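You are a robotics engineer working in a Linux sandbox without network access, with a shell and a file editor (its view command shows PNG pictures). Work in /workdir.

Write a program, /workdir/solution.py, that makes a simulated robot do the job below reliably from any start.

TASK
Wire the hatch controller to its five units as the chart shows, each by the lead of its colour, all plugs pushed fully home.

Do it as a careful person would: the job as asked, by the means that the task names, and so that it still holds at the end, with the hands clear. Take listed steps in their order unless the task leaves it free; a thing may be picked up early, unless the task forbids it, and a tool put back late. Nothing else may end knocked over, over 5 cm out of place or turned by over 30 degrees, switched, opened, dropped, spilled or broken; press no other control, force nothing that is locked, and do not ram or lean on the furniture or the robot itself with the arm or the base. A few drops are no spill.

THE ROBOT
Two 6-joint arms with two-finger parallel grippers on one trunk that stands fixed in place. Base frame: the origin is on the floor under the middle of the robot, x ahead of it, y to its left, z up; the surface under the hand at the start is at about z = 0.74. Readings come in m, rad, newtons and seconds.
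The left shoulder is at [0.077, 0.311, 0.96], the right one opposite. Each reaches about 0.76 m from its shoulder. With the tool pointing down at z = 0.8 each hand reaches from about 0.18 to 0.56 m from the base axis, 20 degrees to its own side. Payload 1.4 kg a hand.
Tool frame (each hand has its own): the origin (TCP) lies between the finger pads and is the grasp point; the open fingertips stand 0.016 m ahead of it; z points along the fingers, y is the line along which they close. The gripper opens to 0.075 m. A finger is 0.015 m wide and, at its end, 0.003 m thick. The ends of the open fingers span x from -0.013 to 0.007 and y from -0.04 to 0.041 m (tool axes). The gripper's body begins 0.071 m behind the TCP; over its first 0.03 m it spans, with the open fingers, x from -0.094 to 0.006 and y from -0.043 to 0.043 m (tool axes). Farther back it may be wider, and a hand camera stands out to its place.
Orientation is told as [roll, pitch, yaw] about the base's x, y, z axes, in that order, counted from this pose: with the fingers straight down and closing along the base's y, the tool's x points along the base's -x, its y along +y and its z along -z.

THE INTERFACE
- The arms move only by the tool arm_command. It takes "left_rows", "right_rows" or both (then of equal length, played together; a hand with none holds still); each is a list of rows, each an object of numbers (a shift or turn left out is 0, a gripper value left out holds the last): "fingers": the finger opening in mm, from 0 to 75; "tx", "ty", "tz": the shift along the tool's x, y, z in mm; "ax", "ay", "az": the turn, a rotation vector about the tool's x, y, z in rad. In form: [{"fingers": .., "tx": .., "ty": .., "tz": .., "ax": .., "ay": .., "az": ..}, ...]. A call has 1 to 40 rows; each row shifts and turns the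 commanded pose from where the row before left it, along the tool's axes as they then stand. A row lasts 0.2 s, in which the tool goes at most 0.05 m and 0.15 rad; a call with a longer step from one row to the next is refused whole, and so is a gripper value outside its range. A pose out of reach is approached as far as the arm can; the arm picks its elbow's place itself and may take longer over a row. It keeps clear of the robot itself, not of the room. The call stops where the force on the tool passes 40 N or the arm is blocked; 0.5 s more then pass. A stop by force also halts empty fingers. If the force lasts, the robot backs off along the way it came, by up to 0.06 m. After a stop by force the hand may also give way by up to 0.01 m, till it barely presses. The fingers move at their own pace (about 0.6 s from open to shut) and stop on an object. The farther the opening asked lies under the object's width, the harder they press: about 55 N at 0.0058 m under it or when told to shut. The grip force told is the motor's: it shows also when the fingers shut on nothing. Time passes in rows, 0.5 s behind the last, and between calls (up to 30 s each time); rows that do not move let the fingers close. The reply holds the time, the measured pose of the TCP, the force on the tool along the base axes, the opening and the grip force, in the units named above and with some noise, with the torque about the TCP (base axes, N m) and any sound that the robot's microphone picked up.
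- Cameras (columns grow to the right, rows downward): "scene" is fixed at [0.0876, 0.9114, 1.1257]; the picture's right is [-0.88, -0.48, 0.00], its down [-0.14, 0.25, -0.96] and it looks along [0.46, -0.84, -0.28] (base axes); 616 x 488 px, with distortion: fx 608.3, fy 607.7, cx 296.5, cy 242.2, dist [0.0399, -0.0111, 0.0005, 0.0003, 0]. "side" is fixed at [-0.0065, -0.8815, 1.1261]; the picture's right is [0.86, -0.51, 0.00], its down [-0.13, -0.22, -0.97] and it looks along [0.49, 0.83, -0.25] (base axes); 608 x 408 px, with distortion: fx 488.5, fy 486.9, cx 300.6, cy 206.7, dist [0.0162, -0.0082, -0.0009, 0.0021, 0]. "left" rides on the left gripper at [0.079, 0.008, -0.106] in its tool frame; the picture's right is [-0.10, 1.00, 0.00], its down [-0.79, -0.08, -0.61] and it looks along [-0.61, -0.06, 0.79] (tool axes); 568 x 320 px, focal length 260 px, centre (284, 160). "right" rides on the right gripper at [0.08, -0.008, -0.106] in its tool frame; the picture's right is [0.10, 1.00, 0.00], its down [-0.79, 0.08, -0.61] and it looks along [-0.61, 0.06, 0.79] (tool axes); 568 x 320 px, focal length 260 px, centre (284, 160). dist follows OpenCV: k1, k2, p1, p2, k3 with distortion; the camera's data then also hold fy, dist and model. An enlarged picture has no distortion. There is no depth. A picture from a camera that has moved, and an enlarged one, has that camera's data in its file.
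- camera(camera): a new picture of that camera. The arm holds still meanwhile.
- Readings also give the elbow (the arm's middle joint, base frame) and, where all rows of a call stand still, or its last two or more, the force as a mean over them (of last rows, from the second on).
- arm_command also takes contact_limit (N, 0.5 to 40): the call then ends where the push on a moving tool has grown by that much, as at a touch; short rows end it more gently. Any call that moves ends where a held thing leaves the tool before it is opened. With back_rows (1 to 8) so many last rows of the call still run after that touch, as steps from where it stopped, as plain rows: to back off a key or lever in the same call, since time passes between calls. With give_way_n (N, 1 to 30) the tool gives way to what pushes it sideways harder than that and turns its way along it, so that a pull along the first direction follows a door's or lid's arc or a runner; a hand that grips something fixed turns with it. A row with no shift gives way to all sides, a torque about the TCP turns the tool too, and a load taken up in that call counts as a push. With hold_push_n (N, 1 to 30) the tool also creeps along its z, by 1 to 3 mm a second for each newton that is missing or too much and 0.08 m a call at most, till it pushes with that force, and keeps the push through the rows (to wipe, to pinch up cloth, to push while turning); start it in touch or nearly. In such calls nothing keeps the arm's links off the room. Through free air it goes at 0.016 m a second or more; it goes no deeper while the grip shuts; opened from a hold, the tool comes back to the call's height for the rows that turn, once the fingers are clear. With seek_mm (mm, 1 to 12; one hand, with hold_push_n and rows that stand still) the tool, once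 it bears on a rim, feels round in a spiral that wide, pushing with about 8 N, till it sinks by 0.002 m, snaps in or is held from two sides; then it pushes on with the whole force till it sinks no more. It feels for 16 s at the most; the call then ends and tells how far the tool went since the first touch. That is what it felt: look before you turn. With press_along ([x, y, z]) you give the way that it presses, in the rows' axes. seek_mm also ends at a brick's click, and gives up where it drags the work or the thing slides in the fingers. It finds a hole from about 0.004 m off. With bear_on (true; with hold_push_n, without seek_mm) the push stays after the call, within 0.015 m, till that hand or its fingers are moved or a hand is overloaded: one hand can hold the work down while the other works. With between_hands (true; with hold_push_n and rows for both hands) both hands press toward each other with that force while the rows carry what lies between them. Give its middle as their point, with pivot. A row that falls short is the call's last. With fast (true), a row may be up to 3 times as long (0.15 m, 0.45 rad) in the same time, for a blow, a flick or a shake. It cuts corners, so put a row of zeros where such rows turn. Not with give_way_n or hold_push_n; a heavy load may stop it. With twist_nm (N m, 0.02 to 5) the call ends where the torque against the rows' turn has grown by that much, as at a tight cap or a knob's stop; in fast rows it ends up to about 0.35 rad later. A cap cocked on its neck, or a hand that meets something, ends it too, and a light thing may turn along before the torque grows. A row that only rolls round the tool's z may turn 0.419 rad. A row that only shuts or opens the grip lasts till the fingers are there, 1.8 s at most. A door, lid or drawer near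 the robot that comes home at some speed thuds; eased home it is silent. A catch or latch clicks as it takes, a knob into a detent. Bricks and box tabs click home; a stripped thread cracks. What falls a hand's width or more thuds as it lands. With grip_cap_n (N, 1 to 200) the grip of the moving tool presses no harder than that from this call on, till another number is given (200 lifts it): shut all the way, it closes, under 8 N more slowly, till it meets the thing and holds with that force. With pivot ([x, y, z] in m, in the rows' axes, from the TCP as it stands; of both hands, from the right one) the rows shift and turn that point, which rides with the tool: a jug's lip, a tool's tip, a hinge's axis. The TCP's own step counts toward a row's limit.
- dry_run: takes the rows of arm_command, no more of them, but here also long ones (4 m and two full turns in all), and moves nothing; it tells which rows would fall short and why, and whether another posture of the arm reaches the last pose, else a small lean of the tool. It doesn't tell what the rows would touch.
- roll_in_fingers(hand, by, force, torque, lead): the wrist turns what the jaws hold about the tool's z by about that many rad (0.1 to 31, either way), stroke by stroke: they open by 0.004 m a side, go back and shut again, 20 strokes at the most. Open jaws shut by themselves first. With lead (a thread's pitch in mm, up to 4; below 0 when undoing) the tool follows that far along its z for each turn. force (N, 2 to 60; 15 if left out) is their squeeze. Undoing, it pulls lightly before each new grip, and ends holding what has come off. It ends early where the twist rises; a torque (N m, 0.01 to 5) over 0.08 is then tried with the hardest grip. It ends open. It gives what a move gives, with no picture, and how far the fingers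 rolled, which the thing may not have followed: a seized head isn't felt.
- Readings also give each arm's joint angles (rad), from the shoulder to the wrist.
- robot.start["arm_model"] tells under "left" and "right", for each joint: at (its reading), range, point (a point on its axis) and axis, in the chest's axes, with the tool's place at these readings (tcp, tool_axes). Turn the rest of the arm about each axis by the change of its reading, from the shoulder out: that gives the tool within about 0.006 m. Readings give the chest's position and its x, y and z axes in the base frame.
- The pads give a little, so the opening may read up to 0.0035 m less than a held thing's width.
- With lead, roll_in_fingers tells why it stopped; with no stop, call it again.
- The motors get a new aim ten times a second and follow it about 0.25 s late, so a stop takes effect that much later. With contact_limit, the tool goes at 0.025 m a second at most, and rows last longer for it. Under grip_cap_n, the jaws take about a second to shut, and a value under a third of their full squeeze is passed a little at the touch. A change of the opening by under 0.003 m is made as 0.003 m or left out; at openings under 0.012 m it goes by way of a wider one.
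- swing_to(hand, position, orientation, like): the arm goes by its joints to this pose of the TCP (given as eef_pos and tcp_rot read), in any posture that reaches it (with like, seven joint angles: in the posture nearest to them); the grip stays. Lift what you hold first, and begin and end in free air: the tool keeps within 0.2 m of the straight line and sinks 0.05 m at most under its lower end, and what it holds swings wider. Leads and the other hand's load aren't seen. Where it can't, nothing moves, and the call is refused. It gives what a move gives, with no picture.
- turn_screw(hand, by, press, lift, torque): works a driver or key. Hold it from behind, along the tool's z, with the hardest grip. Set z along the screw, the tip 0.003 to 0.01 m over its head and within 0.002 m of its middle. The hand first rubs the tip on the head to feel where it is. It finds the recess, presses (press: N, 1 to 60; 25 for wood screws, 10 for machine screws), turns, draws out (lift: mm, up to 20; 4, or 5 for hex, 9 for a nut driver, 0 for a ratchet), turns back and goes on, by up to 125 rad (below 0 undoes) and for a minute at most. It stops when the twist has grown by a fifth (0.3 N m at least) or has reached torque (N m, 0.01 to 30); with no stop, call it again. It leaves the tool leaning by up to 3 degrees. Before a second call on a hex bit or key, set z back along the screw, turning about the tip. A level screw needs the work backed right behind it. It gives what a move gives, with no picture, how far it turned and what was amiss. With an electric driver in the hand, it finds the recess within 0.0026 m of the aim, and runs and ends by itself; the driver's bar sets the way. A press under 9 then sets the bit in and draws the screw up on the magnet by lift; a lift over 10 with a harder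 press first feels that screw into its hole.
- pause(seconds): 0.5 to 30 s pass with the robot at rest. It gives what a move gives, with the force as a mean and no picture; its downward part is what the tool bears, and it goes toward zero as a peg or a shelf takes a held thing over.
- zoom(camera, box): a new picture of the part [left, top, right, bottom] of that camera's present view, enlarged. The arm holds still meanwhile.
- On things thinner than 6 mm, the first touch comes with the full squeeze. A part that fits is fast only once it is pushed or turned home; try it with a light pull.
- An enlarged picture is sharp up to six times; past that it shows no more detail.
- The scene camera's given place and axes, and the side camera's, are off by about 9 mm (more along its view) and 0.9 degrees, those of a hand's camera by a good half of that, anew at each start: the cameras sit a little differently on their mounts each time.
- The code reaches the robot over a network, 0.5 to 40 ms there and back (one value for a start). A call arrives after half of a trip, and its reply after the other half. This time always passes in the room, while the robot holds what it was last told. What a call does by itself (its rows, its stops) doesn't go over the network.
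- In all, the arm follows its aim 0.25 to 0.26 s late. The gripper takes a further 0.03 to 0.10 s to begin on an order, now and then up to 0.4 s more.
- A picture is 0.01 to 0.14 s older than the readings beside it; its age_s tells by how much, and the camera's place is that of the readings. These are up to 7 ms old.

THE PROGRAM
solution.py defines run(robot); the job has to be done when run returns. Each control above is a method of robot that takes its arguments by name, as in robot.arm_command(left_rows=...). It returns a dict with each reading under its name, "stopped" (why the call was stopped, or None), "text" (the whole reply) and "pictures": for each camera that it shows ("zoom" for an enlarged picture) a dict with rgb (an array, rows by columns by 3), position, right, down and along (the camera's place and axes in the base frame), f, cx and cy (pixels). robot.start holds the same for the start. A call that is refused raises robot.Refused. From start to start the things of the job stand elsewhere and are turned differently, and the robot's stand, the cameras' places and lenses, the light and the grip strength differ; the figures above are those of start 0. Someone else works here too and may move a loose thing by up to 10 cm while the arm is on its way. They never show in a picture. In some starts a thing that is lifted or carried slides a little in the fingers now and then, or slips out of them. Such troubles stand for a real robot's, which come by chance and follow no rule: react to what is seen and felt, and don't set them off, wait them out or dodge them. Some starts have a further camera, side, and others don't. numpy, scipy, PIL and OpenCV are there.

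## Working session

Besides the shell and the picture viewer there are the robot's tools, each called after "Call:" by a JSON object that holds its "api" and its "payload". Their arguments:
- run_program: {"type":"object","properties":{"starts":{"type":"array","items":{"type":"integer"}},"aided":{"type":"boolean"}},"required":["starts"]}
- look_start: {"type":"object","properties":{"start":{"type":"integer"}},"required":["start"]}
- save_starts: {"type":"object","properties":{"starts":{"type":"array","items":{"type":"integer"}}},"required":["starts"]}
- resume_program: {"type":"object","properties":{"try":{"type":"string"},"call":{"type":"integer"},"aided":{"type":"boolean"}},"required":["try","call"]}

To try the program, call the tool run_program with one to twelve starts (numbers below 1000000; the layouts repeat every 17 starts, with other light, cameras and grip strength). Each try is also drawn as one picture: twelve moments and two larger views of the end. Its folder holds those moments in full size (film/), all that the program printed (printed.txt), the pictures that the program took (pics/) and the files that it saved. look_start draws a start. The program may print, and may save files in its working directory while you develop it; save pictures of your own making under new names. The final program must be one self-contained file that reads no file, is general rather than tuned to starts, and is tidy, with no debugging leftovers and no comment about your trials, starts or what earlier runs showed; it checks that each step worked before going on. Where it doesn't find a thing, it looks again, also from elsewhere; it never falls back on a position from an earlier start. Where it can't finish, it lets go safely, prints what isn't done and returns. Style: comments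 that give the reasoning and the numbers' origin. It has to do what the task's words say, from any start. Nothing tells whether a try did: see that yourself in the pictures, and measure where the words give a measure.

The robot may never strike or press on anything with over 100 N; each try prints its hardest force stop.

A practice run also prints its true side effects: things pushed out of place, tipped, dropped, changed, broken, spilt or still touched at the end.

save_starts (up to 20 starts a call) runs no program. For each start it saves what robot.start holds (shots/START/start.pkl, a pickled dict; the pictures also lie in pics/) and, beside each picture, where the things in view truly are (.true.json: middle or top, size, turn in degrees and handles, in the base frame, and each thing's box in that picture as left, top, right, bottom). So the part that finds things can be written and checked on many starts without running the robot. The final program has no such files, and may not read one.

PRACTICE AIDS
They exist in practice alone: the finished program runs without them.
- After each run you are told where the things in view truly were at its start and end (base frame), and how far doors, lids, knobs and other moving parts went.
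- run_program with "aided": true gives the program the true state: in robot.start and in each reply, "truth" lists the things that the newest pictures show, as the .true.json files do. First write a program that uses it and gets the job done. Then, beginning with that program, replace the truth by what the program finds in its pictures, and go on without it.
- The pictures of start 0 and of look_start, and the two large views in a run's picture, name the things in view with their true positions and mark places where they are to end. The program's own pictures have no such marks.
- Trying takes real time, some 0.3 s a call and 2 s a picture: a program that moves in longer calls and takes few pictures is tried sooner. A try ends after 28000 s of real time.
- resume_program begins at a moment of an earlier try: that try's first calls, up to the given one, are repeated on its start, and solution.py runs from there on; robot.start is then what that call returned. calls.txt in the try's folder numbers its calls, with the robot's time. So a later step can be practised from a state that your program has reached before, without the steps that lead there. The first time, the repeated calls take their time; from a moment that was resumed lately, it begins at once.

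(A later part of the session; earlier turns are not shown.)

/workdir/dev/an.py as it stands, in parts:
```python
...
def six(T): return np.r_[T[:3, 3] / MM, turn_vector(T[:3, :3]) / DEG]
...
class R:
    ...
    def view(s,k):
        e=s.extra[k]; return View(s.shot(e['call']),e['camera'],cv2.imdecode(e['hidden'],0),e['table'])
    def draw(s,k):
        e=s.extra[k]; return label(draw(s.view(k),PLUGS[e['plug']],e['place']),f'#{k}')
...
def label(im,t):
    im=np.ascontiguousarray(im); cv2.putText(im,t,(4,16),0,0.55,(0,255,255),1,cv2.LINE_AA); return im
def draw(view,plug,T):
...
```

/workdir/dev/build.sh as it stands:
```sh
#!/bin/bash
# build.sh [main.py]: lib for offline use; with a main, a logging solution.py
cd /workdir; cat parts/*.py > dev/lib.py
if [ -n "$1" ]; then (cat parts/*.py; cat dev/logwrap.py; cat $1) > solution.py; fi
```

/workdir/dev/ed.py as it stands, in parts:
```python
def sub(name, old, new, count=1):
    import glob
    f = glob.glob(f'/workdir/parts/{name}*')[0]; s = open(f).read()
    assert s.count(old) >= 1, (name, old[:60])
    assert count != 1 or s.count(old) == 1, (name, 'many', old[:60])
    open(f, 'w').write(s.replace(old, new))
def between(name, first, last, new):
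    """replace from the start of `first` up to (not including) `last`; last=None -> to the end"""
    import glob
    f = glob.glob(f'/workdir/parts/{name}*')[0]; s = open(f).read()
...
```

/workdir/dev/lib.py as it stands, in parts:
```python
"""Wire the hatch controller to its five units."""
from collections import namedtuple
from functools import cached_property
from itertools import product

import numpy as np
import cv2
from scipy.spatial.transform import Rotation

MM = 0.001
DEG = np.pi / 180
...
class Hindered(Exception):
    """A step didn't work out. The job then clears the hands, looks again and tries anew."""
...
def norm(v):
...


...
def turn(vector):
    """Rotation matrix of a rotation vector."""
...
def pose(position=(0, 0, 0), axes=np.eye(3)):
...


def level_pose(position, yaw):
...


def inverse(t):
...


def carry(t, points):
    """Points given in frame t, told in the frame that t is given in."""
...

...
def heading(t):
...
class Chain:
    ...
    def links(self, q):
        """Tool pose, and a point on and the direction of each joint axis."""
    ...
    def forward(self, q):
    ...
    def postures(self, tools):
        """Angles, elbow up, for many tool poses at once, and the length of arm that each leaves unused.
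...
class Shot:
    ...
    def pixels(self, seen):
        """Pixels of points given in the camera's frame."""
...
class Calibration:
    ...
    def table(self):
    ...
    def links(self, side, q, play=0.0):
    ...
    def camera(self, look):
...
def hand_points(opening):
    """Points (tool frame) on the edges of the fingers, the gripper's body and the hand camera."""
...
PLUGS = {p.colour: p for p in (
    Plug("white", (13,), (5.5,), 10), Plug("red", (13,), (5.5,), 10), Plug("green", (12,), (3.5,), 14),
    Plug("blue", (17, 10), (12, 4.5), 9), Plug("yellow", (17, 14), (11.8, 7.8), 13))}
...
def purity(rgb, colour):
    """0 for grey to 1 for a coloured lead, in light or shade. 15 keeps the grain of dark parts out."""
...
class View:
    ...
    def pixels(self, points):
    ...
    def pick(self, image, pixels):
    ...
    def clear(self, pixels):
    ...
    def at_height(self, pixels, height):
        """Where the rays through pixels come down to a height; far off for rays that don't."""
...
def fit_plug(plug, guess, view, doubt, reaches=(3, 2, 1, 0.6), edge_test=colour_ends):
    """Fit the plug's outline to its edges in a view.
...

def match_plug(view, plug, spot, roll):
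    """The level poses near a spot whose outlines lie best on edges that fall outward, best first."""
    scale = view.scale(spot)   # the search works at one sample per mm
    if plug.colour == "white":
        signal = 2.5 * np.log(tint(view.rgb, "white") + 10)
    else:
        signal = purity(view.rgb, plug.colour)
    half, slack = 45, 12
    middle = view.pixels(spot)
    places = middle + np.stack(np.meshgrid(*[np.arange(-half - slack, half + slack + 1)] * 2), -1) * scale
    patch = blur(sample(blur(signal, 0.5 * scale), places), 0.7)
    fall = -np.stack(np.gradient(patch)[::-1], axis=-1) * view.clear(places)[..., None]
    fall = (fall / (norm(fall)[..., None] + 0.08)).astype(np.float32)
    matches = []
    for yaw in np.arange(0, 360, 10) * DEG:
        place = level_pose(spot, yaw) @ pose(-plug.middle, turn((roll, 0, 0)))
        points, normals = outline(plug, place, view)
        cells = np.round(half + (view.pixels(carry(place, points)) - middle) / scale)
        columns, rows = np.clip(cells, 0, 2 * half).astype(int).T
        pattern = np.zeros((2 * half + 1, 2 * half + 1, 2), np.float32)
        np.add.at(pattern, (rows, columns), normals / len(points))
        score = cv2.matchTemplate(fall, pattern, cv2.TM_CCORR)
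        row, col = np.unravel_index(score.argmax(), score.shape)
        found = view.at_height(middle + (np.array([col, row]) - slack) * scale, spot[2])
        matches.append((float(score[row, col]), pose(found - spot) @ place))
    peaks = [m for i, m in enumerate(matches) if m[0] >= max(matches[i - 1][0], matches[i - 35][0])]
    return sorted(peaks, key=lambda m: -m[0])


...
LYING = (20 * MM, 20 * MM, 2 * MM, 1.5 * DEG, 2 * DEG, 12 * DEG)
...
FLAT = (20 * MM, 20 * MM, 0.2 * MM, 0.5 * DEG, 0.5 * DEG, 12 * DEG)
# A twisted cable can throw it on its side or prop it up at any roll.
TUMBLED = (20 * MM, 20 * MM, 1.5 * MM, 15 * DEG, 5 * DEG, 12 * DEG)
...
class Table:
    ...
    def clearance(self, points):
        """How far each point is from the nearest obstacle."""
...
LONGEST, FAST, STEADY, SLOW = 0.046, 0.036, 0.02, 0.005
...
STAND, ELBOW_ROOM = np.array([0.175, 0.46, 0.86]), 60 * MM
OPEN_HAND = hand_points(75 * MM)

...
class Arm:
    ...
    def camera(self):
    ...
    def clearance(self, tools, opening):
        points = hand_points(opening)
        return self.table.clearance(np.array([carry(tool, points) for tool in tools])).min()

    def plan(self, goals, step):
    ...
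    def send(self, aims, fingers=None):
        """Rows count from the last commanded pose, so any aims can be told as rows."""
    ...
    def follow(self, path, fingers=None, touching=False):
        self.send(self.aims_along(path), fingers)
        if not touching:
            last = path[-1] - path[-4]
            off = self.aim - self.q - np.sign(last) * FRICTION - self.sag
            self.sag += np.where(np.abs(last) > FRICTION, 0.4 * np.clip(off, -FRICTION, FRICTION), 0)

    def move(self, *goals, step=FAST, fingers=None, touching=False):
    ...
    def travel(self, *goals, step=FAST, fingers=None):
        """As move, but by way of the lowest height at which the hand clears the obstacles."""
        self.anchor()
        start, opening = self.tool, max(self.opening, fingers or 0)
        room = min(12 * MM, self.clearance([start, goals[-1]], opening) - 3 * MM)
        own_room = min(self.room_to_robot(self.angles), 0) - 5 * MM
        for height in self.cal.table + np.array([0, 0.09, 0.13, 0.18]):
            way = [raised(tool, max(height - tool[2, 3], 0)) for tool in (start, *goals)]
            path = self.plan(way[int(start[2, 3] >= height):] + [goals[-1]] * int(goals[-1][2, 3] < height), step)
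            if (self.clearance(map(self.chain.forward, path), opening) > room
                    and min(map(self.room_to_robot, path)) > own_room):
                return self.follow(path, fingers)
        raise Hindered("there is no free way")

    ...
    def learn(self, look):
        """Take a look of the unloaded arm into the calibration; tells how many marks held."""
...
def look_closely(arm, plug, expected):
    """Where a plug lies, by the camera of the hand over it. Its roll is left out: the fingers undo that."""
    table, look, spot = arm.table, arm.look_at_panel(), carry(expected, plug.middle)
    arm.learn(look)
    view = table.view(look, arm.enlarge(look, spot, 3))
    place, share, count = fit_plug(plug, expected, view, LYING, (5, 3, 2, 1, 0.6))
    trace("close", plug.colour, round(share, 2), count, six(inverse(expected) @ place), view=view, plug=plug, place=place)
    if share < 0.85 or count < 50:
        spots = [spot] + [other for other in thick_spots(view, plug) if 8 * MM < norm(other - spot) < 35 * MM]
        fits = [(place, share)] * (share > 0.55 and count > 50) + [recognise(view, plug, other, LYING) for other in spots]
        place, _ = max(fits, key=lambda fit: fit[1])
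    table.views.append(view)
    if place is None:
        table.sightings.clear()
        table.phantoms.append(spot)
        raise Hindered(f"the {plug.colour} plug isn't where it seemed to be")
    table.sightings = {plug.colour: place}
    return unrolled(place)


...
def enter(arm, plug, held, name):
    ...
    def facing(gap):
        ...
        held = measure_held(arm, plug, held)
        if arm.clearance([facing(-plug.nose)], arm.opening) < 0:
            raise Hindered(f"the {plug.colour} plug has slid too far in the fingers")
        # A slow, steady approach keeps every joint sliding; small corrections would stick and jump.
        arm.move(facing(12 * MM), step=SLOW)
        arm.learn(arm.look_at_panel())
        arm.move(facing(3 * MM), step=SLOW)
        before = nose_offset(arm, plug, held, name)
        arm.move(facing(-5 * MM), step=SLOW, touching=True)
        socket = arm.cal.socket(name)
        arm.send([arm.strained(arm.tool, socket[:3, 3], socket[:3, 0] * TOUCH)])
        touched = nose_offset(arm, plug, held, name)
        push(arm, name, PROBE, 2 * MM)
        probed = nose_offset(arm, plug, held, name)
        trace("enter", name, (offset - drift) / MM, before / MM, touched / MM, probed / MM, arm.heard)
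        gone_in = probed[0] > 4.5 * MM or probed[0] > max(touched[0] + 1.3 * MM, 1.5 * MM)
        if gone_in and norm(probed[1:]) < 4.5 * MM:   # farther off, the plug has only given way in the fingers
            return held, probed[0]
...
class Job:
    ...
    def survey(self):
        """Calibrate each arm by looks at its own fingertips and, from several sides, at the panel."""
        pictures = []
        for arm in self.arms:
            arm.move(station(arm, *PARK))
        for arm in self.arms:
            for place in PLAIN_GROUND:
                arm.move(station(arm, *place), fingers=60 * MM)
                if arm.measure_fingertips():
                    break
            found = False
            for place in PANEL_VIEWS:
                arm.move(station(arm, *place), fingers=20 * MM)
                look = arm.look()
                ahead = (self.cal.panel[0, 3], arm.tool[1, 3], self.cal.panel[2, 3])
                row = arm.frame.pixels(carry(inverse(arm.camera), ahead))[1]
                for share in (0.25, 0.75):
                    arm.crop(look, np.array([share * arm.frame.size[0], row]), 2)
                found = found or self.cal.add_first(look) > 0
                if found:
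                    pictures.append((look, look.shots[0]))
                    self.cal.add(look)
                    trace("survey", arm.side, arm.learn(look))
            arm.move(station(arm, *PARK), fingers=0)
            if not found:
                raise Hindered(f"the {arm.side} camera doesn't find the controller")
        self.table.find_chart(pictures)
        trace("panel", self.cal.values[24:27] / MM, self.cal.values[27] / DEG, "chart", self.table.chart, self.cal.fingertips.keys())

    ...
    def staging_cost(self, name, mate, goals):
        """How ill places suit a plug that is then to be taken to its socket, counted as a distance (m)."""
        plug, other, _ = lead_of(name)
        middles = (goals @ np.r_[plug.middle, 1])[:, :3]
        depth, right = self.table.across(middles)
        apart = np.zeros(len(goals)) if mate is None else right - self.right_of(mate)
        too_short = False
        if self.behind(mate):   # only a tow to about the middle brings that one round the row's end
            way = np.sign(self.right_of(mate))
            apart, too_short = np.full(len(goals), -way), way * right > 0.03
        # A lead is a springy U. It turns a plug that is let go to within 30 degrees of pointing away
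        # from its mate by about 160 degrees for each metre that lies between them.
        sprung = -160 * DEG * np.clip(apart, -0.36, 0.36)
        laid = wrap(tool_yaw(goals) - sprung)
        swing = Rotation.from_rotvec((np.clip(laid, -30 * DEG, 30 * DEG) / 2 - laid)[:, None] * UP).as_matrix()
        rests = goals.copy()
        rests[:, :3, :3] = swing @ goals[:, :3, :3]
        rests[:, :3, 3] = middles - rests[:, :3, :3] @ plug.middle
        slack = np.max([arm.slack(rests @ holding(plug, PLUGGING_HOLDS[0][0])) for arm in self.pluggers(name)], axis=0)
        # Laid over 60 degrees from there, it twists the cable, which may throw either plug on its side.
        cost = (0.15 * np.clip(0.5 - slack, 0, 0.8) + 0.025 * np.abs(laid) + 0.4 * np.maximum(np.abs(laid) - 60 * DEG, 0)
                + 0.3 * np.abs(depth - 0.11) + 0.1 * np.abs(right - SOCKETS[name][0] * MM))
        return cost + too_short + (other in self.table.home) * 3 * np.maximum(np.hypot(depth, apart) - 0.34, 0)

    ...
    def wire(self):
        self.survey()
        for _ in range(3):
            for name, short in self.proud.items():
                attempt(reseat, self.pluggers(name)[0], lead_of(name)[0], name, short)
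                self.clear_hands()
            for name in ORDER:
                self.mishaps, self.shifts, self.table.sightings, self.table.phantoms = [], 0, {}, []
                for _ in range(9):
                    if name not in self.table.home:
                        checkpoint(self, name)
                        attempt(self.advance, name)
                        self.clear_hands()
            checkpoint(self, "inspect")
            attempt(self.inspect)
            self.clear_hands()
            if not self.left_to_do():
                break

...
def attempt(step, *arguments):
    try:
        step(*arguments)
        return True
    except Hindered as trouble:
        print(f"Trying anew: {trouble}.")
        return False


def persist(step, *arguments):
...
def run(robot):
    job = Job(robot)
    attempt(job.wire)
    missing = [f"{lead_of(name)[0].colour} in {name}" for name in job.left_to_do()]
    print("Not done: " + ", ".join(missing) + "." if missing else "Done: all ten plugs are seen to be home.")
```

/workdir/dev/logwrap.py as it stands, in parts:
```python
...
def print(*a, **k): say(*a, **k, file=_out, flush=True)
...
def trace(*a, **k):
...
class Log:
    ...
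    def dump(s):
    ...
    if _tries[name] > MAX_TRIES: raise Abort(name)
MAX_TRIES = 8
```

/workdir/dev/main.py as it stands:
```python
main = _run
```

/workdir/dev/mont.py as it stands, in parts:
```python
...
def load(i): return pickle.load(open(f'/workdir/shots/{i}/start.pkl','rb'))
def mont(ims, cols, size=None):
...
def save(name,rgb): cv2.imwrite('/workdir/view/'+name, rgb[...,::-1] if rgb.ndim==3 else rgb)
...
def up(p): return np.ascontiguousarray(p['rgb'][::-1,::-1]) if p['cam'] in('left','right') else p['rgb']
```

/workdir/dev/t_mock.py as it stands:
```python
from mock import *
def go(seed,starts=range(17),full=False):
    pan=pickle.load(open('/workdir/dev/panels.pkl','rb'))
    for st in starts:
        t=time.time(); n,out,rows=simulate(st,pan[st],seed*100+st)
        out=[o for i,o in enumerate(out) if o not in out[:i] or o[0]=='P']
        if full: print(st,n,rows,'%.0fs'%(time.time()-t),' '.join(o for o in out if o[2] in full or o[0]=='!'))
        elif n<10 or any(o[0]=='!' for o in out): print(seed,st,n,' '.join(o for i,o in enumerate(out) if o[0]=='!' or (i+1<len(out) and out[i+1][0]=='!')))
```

```bash
cd /workdir; cat dev/ed.py; dev/py <<'EOF'
from ed import *
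sub('40','''def match_plug(view, plug, spot, roll):
    """The level poses near a spot whose outlines lie best on edges that fall outward, best first."""''','''def match_plug(view, plug, spot, lean):
    """The poses with a lean near a spot whose outlines lie best on edges that fall outward, best first."""''')
sub('40','level_pose(spot, yaw) @ pose(-plug.middle, turn((roll, 0, 0)))','level_pose(spot, yaw) @ pose(axes=turn(lean)) @ pose(-plug.middle)')
between('40','# A twisted cable can throw it on its side',None,'''# A twisted cable can throw it on its side, and a stiff one can prop its tail up.
TUMBLED = (20 * MM, 20 * MM, 1.5 * MM, 15 * DEG, 6 * DEG, 12 * DEG)


def colour_misfit(plug, place, view):
    """The share of the boot that lacks the lead's colour, plus the share of the bare nose that has it."""
    grip = cv2.convexHull(view.pixels(carry(place, plug.parts[0])).astype(np.float32))
    along = np.linspace(0.1, 0.9, 9)[:, None] * (1, 0, 0)
    boot, nose = (view.pixels(carry(place, points)) for points in (2 * plug.middle - along * plug.boot, along * plug.nose))
    coloured = [purity(view.pick(view.rgb, pixels), plug.colour) > 0.5 for pixels in (boot, nose)]
    bare = np.array([cv2.pointPolygonTest(grip, pixel, True) < -2 for pixel in nose.tolist()])
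    bare |= carry(inverse(place), view.camera[:3, 3])[0] > 0
    return np.mean(view.clear(boot) & ~coloured[0]) + np.mean(view.clear(nose) & bare & coloured[1])


def fit_loose_plug(plug, guess, view, doubt, reaches=(3, 2, 1, 0.6)):
    """As fit_plug, but turned end for end if the colours say so: end on, the outline hardly tells."""
    fit = fit_plug(plug, guess, view, doubt, reaches)
    turned = fit[0] @ level_pose(2 * plug.middle, np.pi)
    if plug.colour != "white" and colour_misfit(plug, turned, view) < colour_misfit(plug, fit[0], view) - 0.4:
        return fit_plug(plug, turned, view, doubt)
    return fit


def recognise(view, plug, spot, doubt):
    """The pose of a plug that lies near a spot and the share of its outline that agrees; or None, 0."""
    def fits(middle, lean, doubt):
        return [fit_loose_plug(plug, guess, view, doubt)
                for score, guess in match_plug(view, plug, middle, lean)[:2] if score > 0.25]

    def best(candidates):
        return max(candidates, key=lambda fit: fit[1] * fit[2], default=(None, 0, 0))

    place, share, count = best(fits(spot, (0, 0, 0), doubt))
    flat = share  # trace
    if 0.2 < share < 0.85:
        tumbled = []
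        for roll, pitch in np.array([(0, 0), (0, 15), (0, 30)] + [(45, 0), (90, 0), (-45, 0)] * (not plug.round)) * DEG:
            height = max(plug.width / 2, (plug.nose + plug.grip / 2) * np.sin(pitch)) + 2 * MM
            tumbled += fits(view.at_height(view.pixels(spot), view.table + height), (roll, pitch, 0), TUMBLED)
        # With more freedom it has to fit better.
        if best(tumbled)[1] > max(share + 0.1, 0.7 if plug.colour == "white" else 0.6):
            place, share, count = best(tumbled)
    trace("recognise", plug.colour, spot, flat, share, count, view=view, plug=plug, place=place, spot=spot)
    return (place, share) if share > 0.55 and count > 50 else (None, 0)
''')
sub('60','fit_plug(plug, expected, view, LYING, (5, 3, 2, 1, 0.6))','fit_loose_plug(plug, expected, view, LYING, (5, 3, 2, 1, 0.6))')
sub('50','''        points = hand_points(opening)
        return self.table.clearance(np.array([carry(tool, points) for tool in tools])).min()
''','''        """The least distance from the obstacles that the hand or the wrist has at any of the tool poses."""
        points = hand_points(opening)
        hands = [carry(tool, points) for tool in tools]
        wrists = [self.chain.links(angles)[1][4] for angles in self.chain.postures(np.array(tools))[0]]
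        return min(self.table.clearance(hands).min(), self.table.clearance(wrists).min() - WRIST_RADIUS)
''')
sub('50','self.clearance(map(self.chain.forward, path), opening)','self.clearance([self.chain.forward(angles) for angles in path], opening)')
sub('50','''OPEN_HAND = ''','''WRIST_RADIUS = 55 * MM   # a ball round the fifth joint's motor, which stands out opposite the hand camera
OPEN_HAND = ''')
sub('50','''            last = path[-1] - path[-4]
''','''            last = path[-1] - path[-4]
            if np.abs(last).max() > 0.25:   # after so quick an end, the arm may still swing when the reply is made
                self.send([self.aim])
''')
sub('70','''        arm.move(facing(-5 * MM), step=SLOW, touching=True)
''','''        if norm(before - (-3 * MM, *(offset - drift))) > 10 * MM:   # friction leaves half of that at most
            raise Hindered(f"something holds the {plug.colour} plug back")
        arm.move(facing(-5 * MM), step=SLOW, touching=True)
''')
EOF
dev/build.sh; nproc; cat > dev/t_rec.py <<'EOF'
from an import *
from multiprocessing import Pool
def one(a):
    r=R(*a); out=[]; prev=None
    for k,e in enumerate(r.extra):
        if e['kind']=='close': prev=e['call']
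        if e['kind']!='recognise': continue
        v=r.view(k); plug=PLUGS[e['plug']]; res={}
        lib.trace=lambda *a,**kw: res.update(a=a,**kw)
        t=time.process_time(); p,s=recognise(v,plug,e['spot'],LYING if prev==e['call'] else FLAT); t=time.process_time()-t
        line=[l for l in open(r.dir+'/out.txt') if l.rstrip().endswith('#%d'%k)][0].split(); old=float(line[-3]),int(line[-2])
        out.append((a,k,e['plug'],e['place'] if old[0]>0.55 and old[1]>50 else None,old,p,res['a'][3:],t))
    return out
def go(L):
    with Pool(4) as P: return sum(P.map(one,L),[])
EOF
dev/py <<'EOF'
from t_rec import *
L=[(int(d.split('/')[-1][:3]),int(d.split('start')[-1])) for d in sorted(glob.glob('/workdir/runs/0*')) if int(d.split('/')[-1][:3]) in (16,22)]
out=go(L); pickle.dump(out,open('/tmp/rec.pkl','wb'))
print(len(out),np.mean([o[-1] for o in out]),max(o[-1] for o in out))
for a,k,c,p0,old,p,new,t in out:
    if (p0 is None)!=(p is None) or p is not None and (norm(six(inverse(p0)@p)[3:])>8 or norm(six(inverse(p0)@p)[:3])>4): print(a,k,c,old,np.array(new),None if p is None or p0 is None else six(inverse(p0)@p))
EOF
```

```text
def sub(name, old, new, count=1):
    import glob
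    f = glob.glob(f'/workdir/parts/{name}*')[0]; s = open(f).read()
    assert s.count(old) >= 1, (name, old[:60])
    assert count != 1 or s.count(old) == 1, (name, 'many', old[:60])
    open(f, 'w').write(s.replace(old, new))
def between(name, first, last, new):
    """replace from the start of `first` up to (not including) `last`; last=None -> to the end"""
    import glob
    f = glob.glob(f'/workdir/parts/{name}*')[0]; s = open(f).read()
    a = s.index(first); b = len(s) if last is None else s.index(last, a + 1)
    open(f, 'w').write(s[:a] + new + s[b:])
2
975 0.2238765021333334 0.7650476259999976
(16, 17) 74 yellow (0.95, 108) [  0.66   0.95 109.  ] [ 4.98  0.83 -1.58 -0.24 -0.4  -0.45]
(16, 20) 65 yellow (0.99, 110) [  0.85   1.   112.  ] [-2.26  1.87 -3.48 -1.5   1.65  0.89]
(16, 24) 74 yellow (0.85, 81) [  0.83   0.98 109.  ] [ 9.17 -0.29  1.54  0.77 14.41  1.09]
(16, 33) 76 yellow (0.74, 100) [ 0.49  0.84 93.  ] [ 1.6   0.98 -7.29  4.13 29.15  1.14]
(16, 33) 82 yellow (0.77, 81) [ 0.61  0.81 88.  ] [-32.13   0.97  -8.02 -40.3   -5.49 174.5 ]
(16, 33) 85 yellow (0.81, 77) [  0.7   1.  101. ] [ -0.42  -1.02  -0.54 -76.86   2.12  -0.94]
(16, 33) 86 yellow (0.81, 77) [  0.7   1.  101. ] [ -0.4   -1.01  -0.53 -76.85   2.15  -0.94]
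(16, 48) 9 green (0.83, 87) [ 0.76  0.95 96.  ] [-7.61  6.33  5.25 -2.95  1.45 -1.84]
(16, 48) 14 green (0.27, 25) [ 0.29  1.   51.  ] None
(16, 48) 56 green (0.33, 39) [ 0.32  1.   53.  ] None
(16, 52) 63 green (0.99, 95) [ 0.85  0.85 87.  ] [-0.24 -0.15  0.22 19.83 -3.32 -2.52]
(16, 52) 88 yellow (0.68, 67) [  0.37   0.91 106.  ] [-27.15   2.59   3.13  16.08 -28.33 152.47]
(16, 52) 89 yellow (0.98, 135) [  0.43   1.   165.  ] [-0.41  2.09 -2.81 -3.59  5.97  4.71]
(16, 52) 107 red (0.78, 79) [ 0.47  0.99 88.  ] [11.22 -5.7  -3.07 -3.93  2.69 -3.74]
(16, 52) 135 blue (0.86, 92) [  0.37   0.97 112.  ] [ 0.91 -0.95 -2.27 -0.8   8.84 -3.62]
(22, 23) 52 yellow (0.91, 105) [  0.69   0.93 108.  ] [ 4.79  0.88 -1.89 -0.2  -0.41 -0.47]
(22, 23) 77 red (0.85, 58) [ 0.83  0.83 86.  ] [ -27.15    0.01    0.97   -4.46   -0.31 -179.93]
(22, 23) 80 red (0.61, 60) [ 0.71  0.71 52.  ] [ -26.77   -0.      0.01   -0.03   -0.36 -179.94]
(22, 25) 6 white (0.89, 117) [  0.73   0.86 113.  ] [-0.1  -0.49 -0.71 29.56  1.49 -2.3 ]
(22, 25) 73 yellow (0.23, 27) [  0.22   0.96 117.  ] None
(22, 25) 74 yellow (0.25, 38) [  0.25   1.   155.  ] None
(22, 25) 106 red (0.99, 112) [ 0.88  0.88 91.  ] [ -3.63   1.94  -3.29   3.41 -10.67  -5.72]
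(22, 25) 111 red (1.0, 100) [  0.84   1.   103.  ] [-2.58 -0.22 -3.84 -3.04  1.66 -0.05]
(22, 27) 30 green (1.0, 96) [ 0.82  0.99 97.  ] [  3.66   1.16  -1.81 -34.9   -0.34  -0.4 ]
(22, 27) 44 yellow (0.98, 120) [  0.42   1.   122.  ] [ -0.07  -2.27  -0.6  -76.83  -0.11   0.06]
(22, 27) 45 yellow (0.97, 117) [  0.64   0.98 118.  ] [ 4.31  1.36 -1.69  0.05 -0.39 -0.46]
(22, 27) 54 yellow (0.88, 133) [  0.71   0.96 137.  ] [-1.74 -0.29  1.31  2.96  8.63  1.78]
(22, 29) 50 green (1.0, 92) [ 0.83  0.99 89.  ] [-4.39 -1.37  2.01 56.22  0.7  -0.01]
(22, 29) 65 yellow (0.98, 115) [  0.68   0.98 116.  ] [ 4.83  1.46 -2.   -0.31 -0.47 -0.58]
(22, 30) 62 yellow (0.96, 116) [  0.45   0.97 116.  ] [ 4.85  0.73 -2.75 -0.17 -0.72 -0.25]
(22, 30) 67 yellow (0.74, 102) [  1.   1. 135.] [-1.94  0.4   1.42  7.47  3.93  1.1 ]
(22, 30) 68 yellow (0.68, 92) [  0.72   1.   135.  ] [-5.1  -0.09  3.9  10.62  3.61  0.96]
(22, 30) 75 yellow (0.51, 69) [  0.52   0.9  120.  ] None
(22, 34) 65 yellow (0.96, 108) [  0.66   0.96 109.  ] [ 5.43  0.82 -1.82 -0.22 -0.4  -0.41]
(22, 34) 74 yellow (1.0, 103) [ 0.85  0.85 88.  ] [-2.8   0.79 -3.12  2.88 -1.12 -0.2 ]
(22, 34) 89 red (1.0, 106) [ 0.86  0.86 84.  ] [ 3.33 -1.05 -2.98  4.65  5.27 -2.19]
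(22, 36) 52 green (0.95, 110) [  0.88   0.88 111.  ] [ 0.5  -0.95 -2.17 20.72  8.49 -6.1 ]
(22, 36) 74 yellow (0.99, 109) [  0.81   1.   110.  ] [-3.31  1.86 -4.86 -1.68  2.16  0.85]
(22, 38) 60 yellow (0.94, 107) [  0.64   0.95 108.  ] [ 6.39  1.03 -2.   -0.15 -0.47 -0.55]
(22, 41) 66 yellow (0.89, 76) [ 1.  1. 66.] [-27.2   -0.02   0.06   3.46   0.46 179.83]
(22, 41) 68 yellow (0.85, 98) [ 1.  1. 80.] [ -27.84    0.01   -0.22    0.67    0.19 -179.94]
(22, 41) 69 yellow (0.85, 98) [ 1.  1. 80.] [ -28.04    0.01    0.02    0.      0.11 -179.94]
(22, 41) 87 yellow (1.0, 95) [  0.42   1.   122.  ] [-31.59  -1.86  -0.92   0.28   0.7  179.5 ]
(22, 41) 88 yellow (0.98, 105) [  0.76   0.98 110.  ] [-6.    2.61 -8.56 -2.76  4.47  1.47]
(22, 41) 90 yellow (0.72, 58) [ 0.63  0.77 65.  ] [ 6.43  0.92 -3.22  0.29 12.9   0.64]
(22, 41) 92 yellow (1.0, 95) [  0.41   1.   122.  ] [-30.46  -1.27  -0.65   0.06   0.44 179.55]
(22, 43) 45 yellow (0.85, 99) [  0.46   0.97 134.  ] [ -1.21  -3.61   0.33 -98.18   4.32  -4.76]
(22, 43) 63 red (0.43, 49) [ 0.45  1.   77.  ] None
(22, 43) 64 red (0.5, 53) [ 0.53  1.   77.  ] None
(22, 43) 106 red (0.66, 79) [ 0.65  0.85 85.  ] [ -0.01  -1.55  -2.08  -2.14  15.53 -12.04]
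(22, 43) 108 red (0.64, 71) [ 0.62  0.94 82.  ] [ 1.1   0.37 -1.5   7.12 13.48  2.49]
(22, 43) 110 red (0.69, 60) [ 0.74  0.87 67.  ] [ 1.8  -0.37 -1.01 -4.44  8.37 -2.62]
(22, 43) 128 yellow (0.88, 83) [  0.81   0.94 106.  ] [ -29.06   -0.19   -1.25   10.85   -0.54 -179.18]
(22, 49) 49 yellow (0.8, 79) [  0.79   0.96 117.  ] [ 6.96 -0.03  0.53 14.35 15.71  9.41]
(22, 49) 51 yellow (0.67, 99) [  0.69   1.   132.  ] [-6.61 -0.61  5.26 13.64 15.73  3.11]
(22, 49) 52 yellow (0.66, 99) [  0.65   1.   132.  ] [-7.73 -1.32  7.08 15.59 15.84  3.35]
(22, 49) 54 yellow (0.78, 77) [  0.8    0.95 117.  ] [ 7.1  -0.41  0.5  13.72 16.16  9.07]
(22, 62) 62 yellow (0.94, 113) [  0.61   0.95 115.  ] [ 4.15  0.88 -1.14  0.05 -0.33 -0.34]
```

```bash
cd /workdir; dev/py <<'EOF'
out=pickle.load(open('/tmp/rec.pkl','rb')); ims=[]
for a,k,c,p0,old,p,new,t in out:
    if (a,k) in [((16,48),14),((16,48),56),((16,33),82),((16,52),88),((22,25),73),((22,43),63),((22,43),128),((22,30),75),((16,33),76)]:
        ims.append(label(draw(R(*a).view(k),PLUGS[c],p),f'{a} {k}'))
save('a.png',mont(ims,3))
EOF
```

```text
(no output)
```

View /workdir/view/a.png

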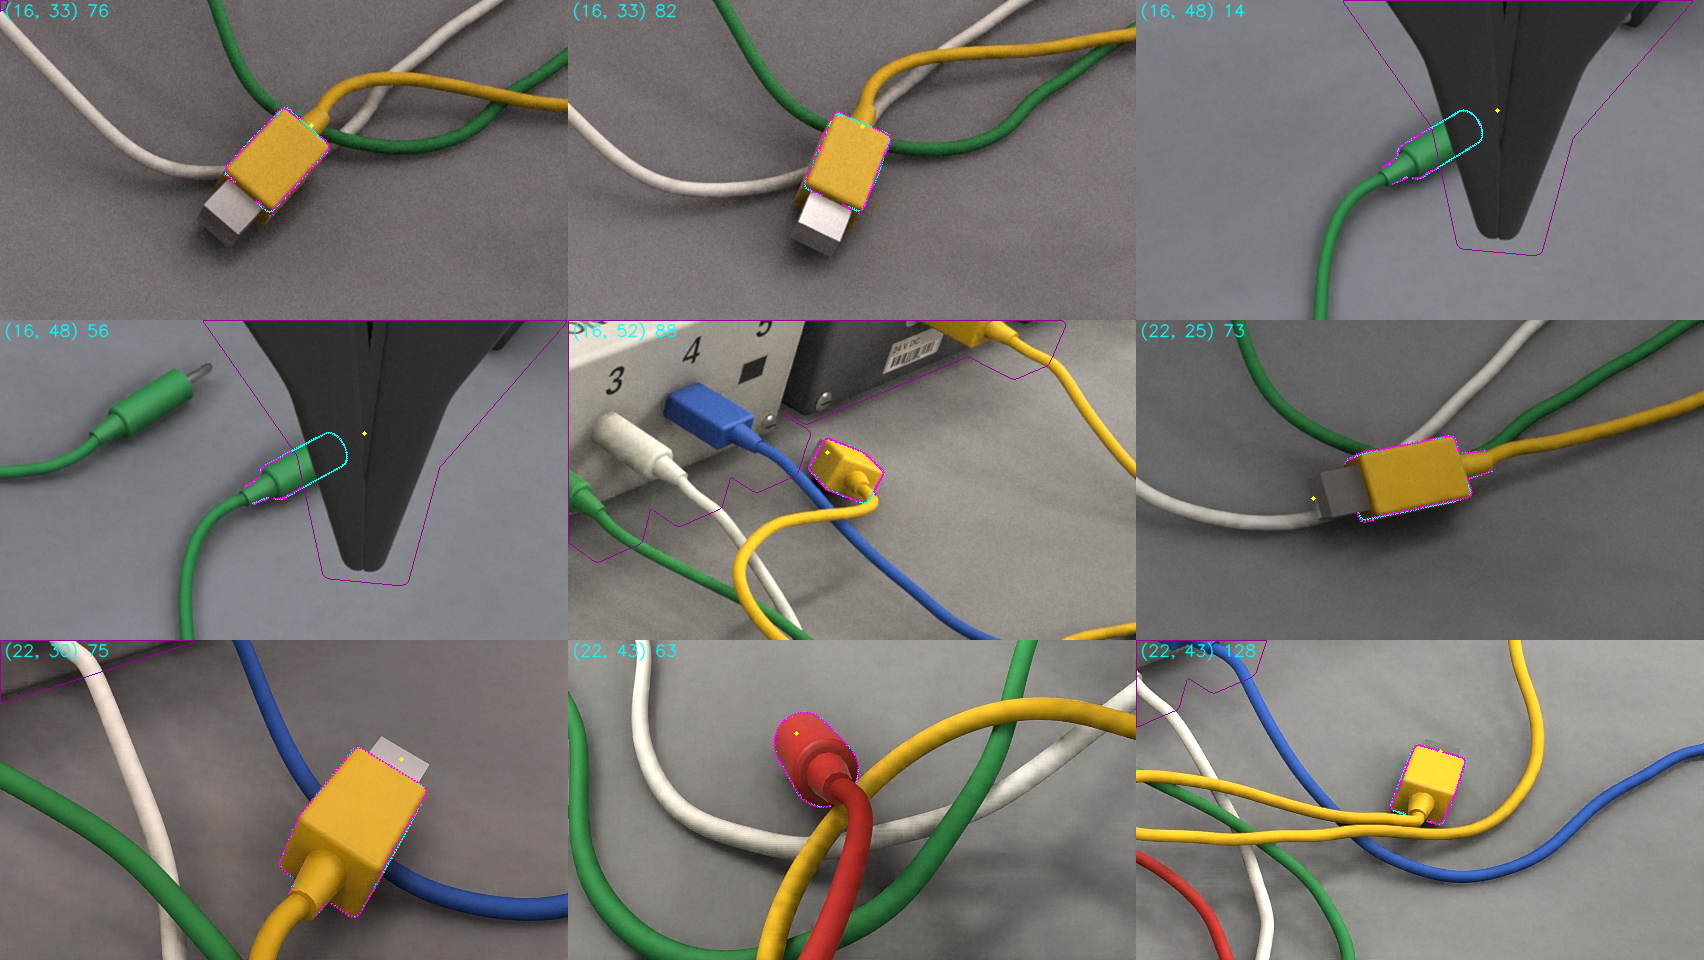

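```bash
cd /workdir; dev/py <<'EOF'
r=R(16,33)
for k in (76,82):
    e=r.extra[k]; view=r.view(k); plug=PLUGS['yellow']; spot=e['spot']
    for roll, pitch in np.array([(0, 0), (0, 15), (0, 30),(45, 0), (90, 0), (-45, 0)]) * DEG:
        height = max(plug.width / 2, (plug.nose + plug.grip / 2) * np.sin(pitch)) + 2 * MM
        for score,g in match_plug(view,plug,view.at_height(view.pixels(spot), view.table + height), (roll, pitch, 0))[:3]:
            f=fit_plug(plug,g,view,TUMBLED); t=f[0]@level_pose(2*plug.middle,np.pi)
            print(k,round(roll/DEG),round(pitch/DEG),'%.2f'%score,round(heading(g)/DEG),'->',round(heading(f[0])/DEG),'%.2f'%f[1],f[2],'%.2f %.2f'%(colour_misfit(plug,f[0],view),colour_misfit(plug,t,view)))
out=pickle.load(open('/tmp/rec.pkl','rb')); Rs={}
m=[]
for a,k,c,p0,old,p,new,t in out:
    if p is None or c=='white': continue
    if a not in Rs: Rs={a:R(*a)}
    v=Rs[a].view(k); x=colour_misfit(PLUGS[c],p,v); m.append(x)
    if x>0.25: print(a,k,c,np.array(new),round(x,2))
print(np.percentile(m,[50,75,90,95,99]))
EOF
```

```text
76 0 0 0.66 110 -> 105 0.76 83 0.00 1.67
76 0 0 0.52 -80 -> -76 0.76 102 1.67 0.00
76 0 0 0.30 140 -> 143 0.25 26 0.00 1.33
76 0 15 0.73 100 -> 104 0.76 86 0.00 1.67
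76 0 15 0.59 -70 -> -67 0.84 93 0.00 0.78
76 0 15 0.29 140 -> 143 0.23 24 0.00 1.33
76 0 30 0.63 100 -> 99 0.66 77 0.00 1.89
76 0 30 0.53 -70 -> -66 0.82 90 0.00 0.89
76 0 30 0.33 -20 -> -18 0.22 25 0.44 1.00
76 45 0 0.70 110 -> 103 0.59 65 0.00 1.67
76 45 0 0.49 -70 -> -67 0.79 88 0.11 0.78
76 45 0 0.25 0 -> 3 0.27 38 1.00 0.67
76 90 0 0.67 110 -> 104 0.67 71 0.00 1.56
76 90 0 0.55 -80 -> -76 0.56 74 1.56 0.00
76 90 0 0.29 -40 -> -34 0.23 31 1.00 0.22
76 -45 0 0.63 110 -> 108 0.78 75 0.11 1.33
76 -45 0 0.56 -70 -> -77 0.48 64 1.56 0.00
76 -45 0 0.26 0 -> 4 0.29 43 1.00 0.78
82 0 0 0.76 120 -> 121 0.78 82 0.00 1.56
82 0 0 0.62 -60 -> -60 0.61 81 1.56 0.00
82 0 0 0.37 160 -> 155 0.21 20 0.00 1.33
82 0 15 0.75 120 -> 120 0.73 82 0.00 1.67
82 0 15 0.67 -60 -> -57 0.73 81 0.22 0.56
82 0 15 0.32 -100 -> -99 0.15 19 1.00 0.11
82 0 30 0.74 120 -> 115 0.70 85 0.00 2.00
82 0 30 0.66 -60 -> -56 0.81 88 0.00 1.00
82 0 30 0.29 -10 -> -15 0.26 29 0.67 0.89
82 45 0 0.68 120 -> 120 0.47 46 0.00 1.44
82 45 0 0.51 -60 -> -67 0.23 27 0.56 0.78
82 45 0 0.32 160 -> 161 0.15 15 0.00 1.33
82 90 0 0.47 120 -> 121 0.60 61 0.00 1.44
82 90 0 0.44 -70 -> -68 0.37 43 1.00 0.00
82 90 0 0.42 -40 -> -39 0.27 35 0.00 2.00
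82 -45 0 0.64 120 -> 121 0.81 85 0.00 1.56
82 -45 0 0.52 -60 -> -60 0.33 43 1.33 0.00
82 -45 0 0.32 80 -> 79 0.13 15 0.22 1.44
(16, 22) 75 yellow [ 0.5   0.76 54.  ] 0.67
(16, 26) 68 red [ 0.9  0.9 89. ] 0.33
(16, 48) 89 yellow [  0.85   0.85 112.  ] 0.44
(16, 48) 90 yellow [  0.85   0.85 112.  ] 0.44
(16, 48) 94 yellow [  0.84   0.84 111.  ] 0.44
(16, 48) 99 yellow [ 0.83  0.83 97.  ] 0.56
(16, 48) 100 yellow [ 0.83  0.83 97.  ] 0.56
(16, 52) 105 red [ 0.88  0.88 78.  ] 0.56
(22, 23) 82 red [ 0.59  0.59 51.  ] 1.0
(22, 41) 74 yellow [ 0.92  0.92 90.  ] 0.33
(22, 43) 60 red [ 0.9  0.9 90. ] 0.44
(22, 62) 80 red [ 0.86  0.86 89.  ] 0.33
[0.   0.   0.   0.   0.44]
```

```bash
cd /workdir; dev/py <<'EOF'
from ed import *
sub('40','''        # With more freedom it has to fit better.
''','''        # With more freedom it has to fit better, and may not turn a fair flat fit end for end.
        tumbled = [fit for fit in tumbled if share < 0.45 or fit[0][:3, 0] @ place[:3, 0] > 0]
''')
EOF
dev/build.sh; cp /tmp/rec.pkl /tmp/rec0.pkl; dev/py <<'EOF'
from t_rec import *
old={(o[0],o[1]):o for o in pickle.load(open('/tmp/rec0.pkl','rb'))}
L=sorted({k[0] for k in old})
out=go(L); pickle.dump(out,open('/tmp/rec.pkl','wb'))
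for a,k,c,_,_,p,new,t in out:
    p0=old[a,k][5]
    if (p0 is None)!=(p is None) or p is not None and (norm(six(inverse(p0)@p)[3:])>8 or norm(six(inverse(p0)@p)[:3])>4): print(a,k,c,np.array(old[a,k][6]),np.array(new),None if p is None or p0 is None else six(inverse(p0)@p))
EOF
dev/py <<'EOF'
from t_mock import go; go(1)
EOF
```

```text
(16, 22) 75 yellow [ 0.5   0.76 54.  ] [ 0.5  0.5 39. ] None
(16, 33) 76 yellow [ 0.49  0.84 93.  ] [ 0.49  0.76 86.  ] [-27.71  -0.04  -8.81 -42.84   0.87 174.69]
(16, 33) 82 yellow [ 0.61  0.81 88.  ] [ 0.61  0.8  86.  ] [ -30.47    0.42   -8.02   42.45    5.74 -174.02]
(22, 41) 90 yellow [ 0.63  0.77 65.  ] [ 0.63  0.63 73.  ] [-31.97  -0.18  -3.1  -16.67   0.55 178.42]
```

```bash
cd /workdir; dev/py <<'EOF'
out=pickle.load(open('/tmp/rec.pkl','rb')); ims=[]
for a,k,c,p0,old,p,new,t in out:
    if (a,k) in [((22,41),90),((16,22),75),((22,23),82),((16,48),99),((16,52),105),((22,43),60)]:
        v=R(*a).view(k)
        ims.append(label(draw(v,PLUGS[c],p),f'{a} {k}'))
        if p is not None: print(a,k,colour_misfit(PLUGS[c],p,v),colour_misfit(PLUGS[c],p@level_pose(2*PLUGS[c].middle,np.pi),v))
save('a.png',mont(ims,3))
EOF
```

```text
(16, 48) 99 0.5555555555555556 0.5555555555555556
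(16, 52) 105 0.5555555555555556 0.4444444444444444
(22, 23) 82 1.0 1.0
(22, 41) 90 0.5555555555555556 0.3333333333333333
(22, 43) 60 0.4444444444444444 0.8888888888888888
```

View /workdir/view/a.png

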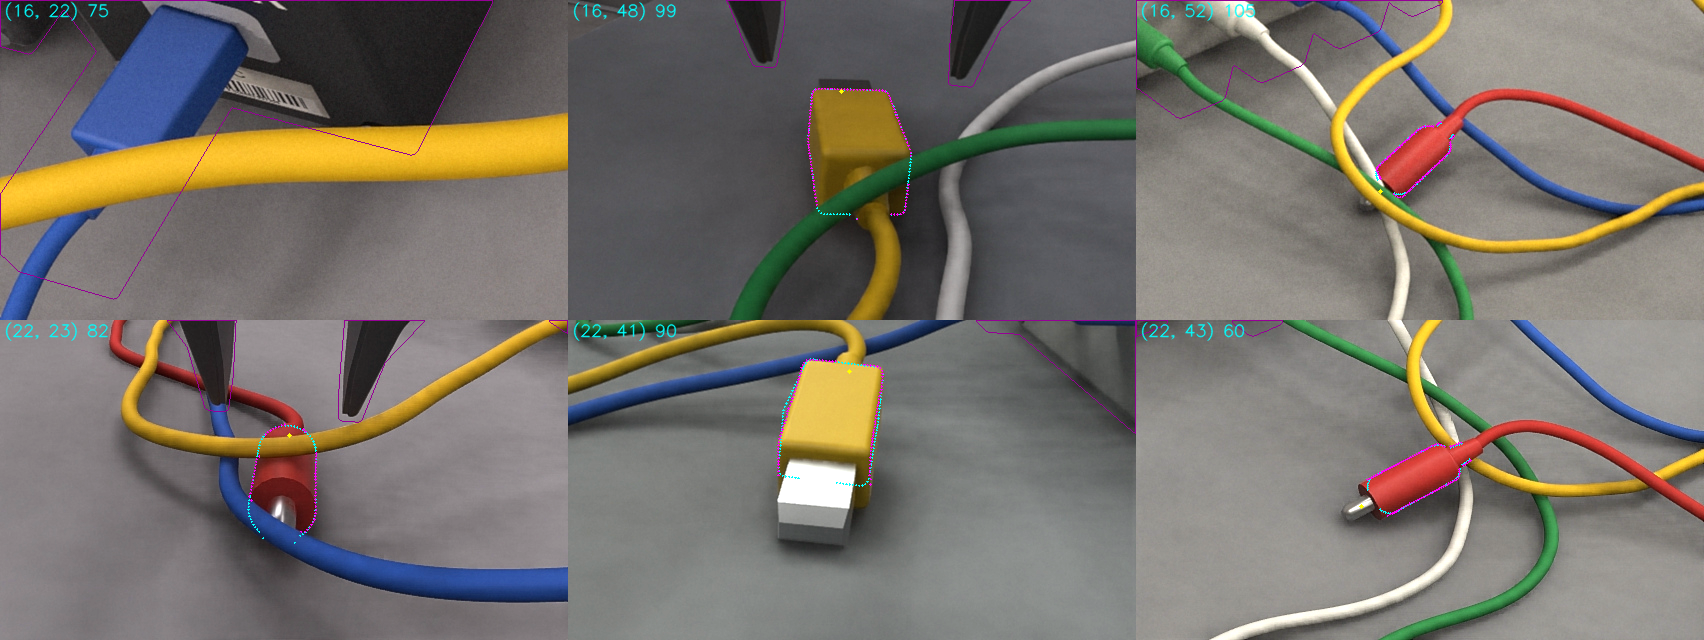

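```bash
cd /workdir; dev/py <<'EOF'
from ed import *
sub('40','''        # With more freedom it has to fit better, and may not turn a fair flat fit end for end.
        tumbled = [fit for fit in tumbled if share < 0.45 or fit[0][:3, 0] @ place[:3, 0] > 0]
''','''        # With more freedom it has to fit better, and may not turn a fair flat fit end for end.
        if share > 0.45 and colour_misfit(plug, place, view) < 0.3:
            tumbled = [fit for fit in tumbled if fit[0][:3, 0] @ place[:3, 0] > 0]
''')
sub('80','''                    trace("survey", arm.side, arm.learn(look))
''','''                    arm.learn(look)
''')
sub('80','''        self.survey()
        for _ in range(3):
''','''        """Plug in, inspect, and mend what the inspection finds; three rounds at most."""
        for _ in range(3):
''')
sub('80','''    attempt(job.wire)
''','''    if persist(job.survey):
        job.wire()
''')
sub('80','''    try:
        step(*arguments)
        return True
    except Hindered as trouble:
''','''    """Run a step and tell whether it worked. A picture that no model can be fitted to hinders it too."""
    try:
        step(*arguments)
        return True
    except (Hindered, ValueError, cv2.error) as trouble:
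''')
sub('00','''"""Wire the hatch controller to its five units."""
''','''"""Wire the hatch controller to its five units.

The joints read some degrees off, while a socket takes a plug from about 1 mm off. So each arm is first
calibrated by sight against the fronts of the boxes, and every later look at them refines that. Then,
socket by socket, a plug is found by its colour and shape, moved to where an arm can take it the right
way round if need be, held by its grip, brought to the hole by sight and pushed till it snaps. At the
end all ten are inspected, and any that isn't home is done again.
"""
''')
EOF
cat > dev/final.sh <<'EOF'
#!/bin/bash
# final.sh [out]: the tidy program
cd /workdir; cat parts/*.py | grep -vE '^\s*(trace|checkpoint)\(|# trace$' > ${1:-solution.py}
awk 'length>120{print FILENAME": "FNR": "length": "$0}' ${1:-solution.py}
EOF
chmod +x dev/final.sh; dev/final.sh /tmp/final.py; python -m pyflakes /tmp/final.py; python -m pylint --version
```

```text
/tmp/final.py: 145: 124:         at_shoulder, at_wrist = (np.arccos(np.clip((span ** 2 + way * (upper ** 2 - fore ** 2)) / (2 * span * limb), -1, 1))
/tmp/final.py: 851: 123:     boot, nose = (view.pixels(carry(place, points)) for points in (2 * plug.middle - along * plug.boot, along * plug.nose))
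/tmp/final.py: 965: 121:                 rise += np.sum(np.clip(light[:, 2:] - light[:, :-2], -0.4, 0.4) * (clear[:, 2:] & clear[:, :-2]), axis=0)
/tmp/final.py: 1342: 122:         fits = [(place, share)] * (share > 0.55 and count > 50) + [recognise(view, plug, other, LYING) for other in spots]
/tmp/final.py: 1833: 121:         cost = (0.15 * np.clip(0.5 - slack, 0, 0.8) + 0.025 * np.abs(laid) + 0.4 * np.maximum(np.abs(laid) - 60 * DEG, 0)
python3.13: No module named pyflakes
python3.13: No module named pylint
```

```bash
cd /workdir; dev/py <<'EOF'
from ed import *
sub('10','''        at_shoulder, at_wrist = (np.arccos(np.clip((span ** 2 + way * (upper ** 2 - fore ** 2)) / (2 * span * limb), -1, 1))
                                 for way, limb in ((1, upper), (-1, fore)))
''','''        at_shoulder, at_wrist = (np.arccos(np.clip((span ** 2 + near ** 2 - far ** 2) / (2 * span * near), -1, 1))
                                 for near, far in ((upper, fore), (fore, upper)))
''')
sub('40','''    boot, nose = (view.pixels(carry(place, points)) for points in (2 * plug.middle - along * plug.boot, along * plug.nose))
''','''    boot, nose = view.pixels(carry(place, [2 * plug.middle - along * plug.boot, along * plug.nose]))
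''')
sub('45','''                rise += np.sum(np.clip(light[:, 2:] - light[:, :-2], -0.4, 0.4) * (clear[:, 2:] & clear[:, :-2]), axis=0)
''','''                steps = np.clip(light[:, 2:] - light[:, :-2], -0.4, 0.4)
                rise += np.sum(steps * (clear[:, 2:] & clear[:, :-2]), axis=0)
''')
sub('60','''        fits = [(place, share)] * (share > 0.55 and count > 50) + [recognise(view, plug, other, LYING) for other in spots]
        place, _ = max(fits, key=lambda fit: fit[1])
''','''        fits = [(place, share)] if share > 0.55 and count > 50 else []
        place, _ = max(fits + [recognise(view, plug, other, LYING) for other in spots], key=lambda fit: fit[1])
''')
sub('80','''        cost = (0.15 * np.clip(0.5 - slack, 0, 0.8) + 0.025 * np.abs(laid) + 0.4 * np.maximum(np.abs(laid) - 60 * DEG, 0)
                + 0.3''','''        twist = 0.025 * np.abs(laid) + 0.4 * np.maximum(np.abs(laid) - 60 * DEG, 0)
        cost = (0.15 * np.clip(0.5 - slack, 0, 0.8) + twist
                + 0.3''')
EOF
dev/final.sh /tmp/final.py; python -m py_compile /tmp/final.py; sed -i 's/^MAX_TRIES = 8/MAX_TRIES = 12/' dev/logwrap.py; dev/build.sh dev/main.py; dev/py <<'EOF'
from t_mock import go; go(1)
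EOF
cp -r parts dev/parts_023
```

```text
(no output)
```

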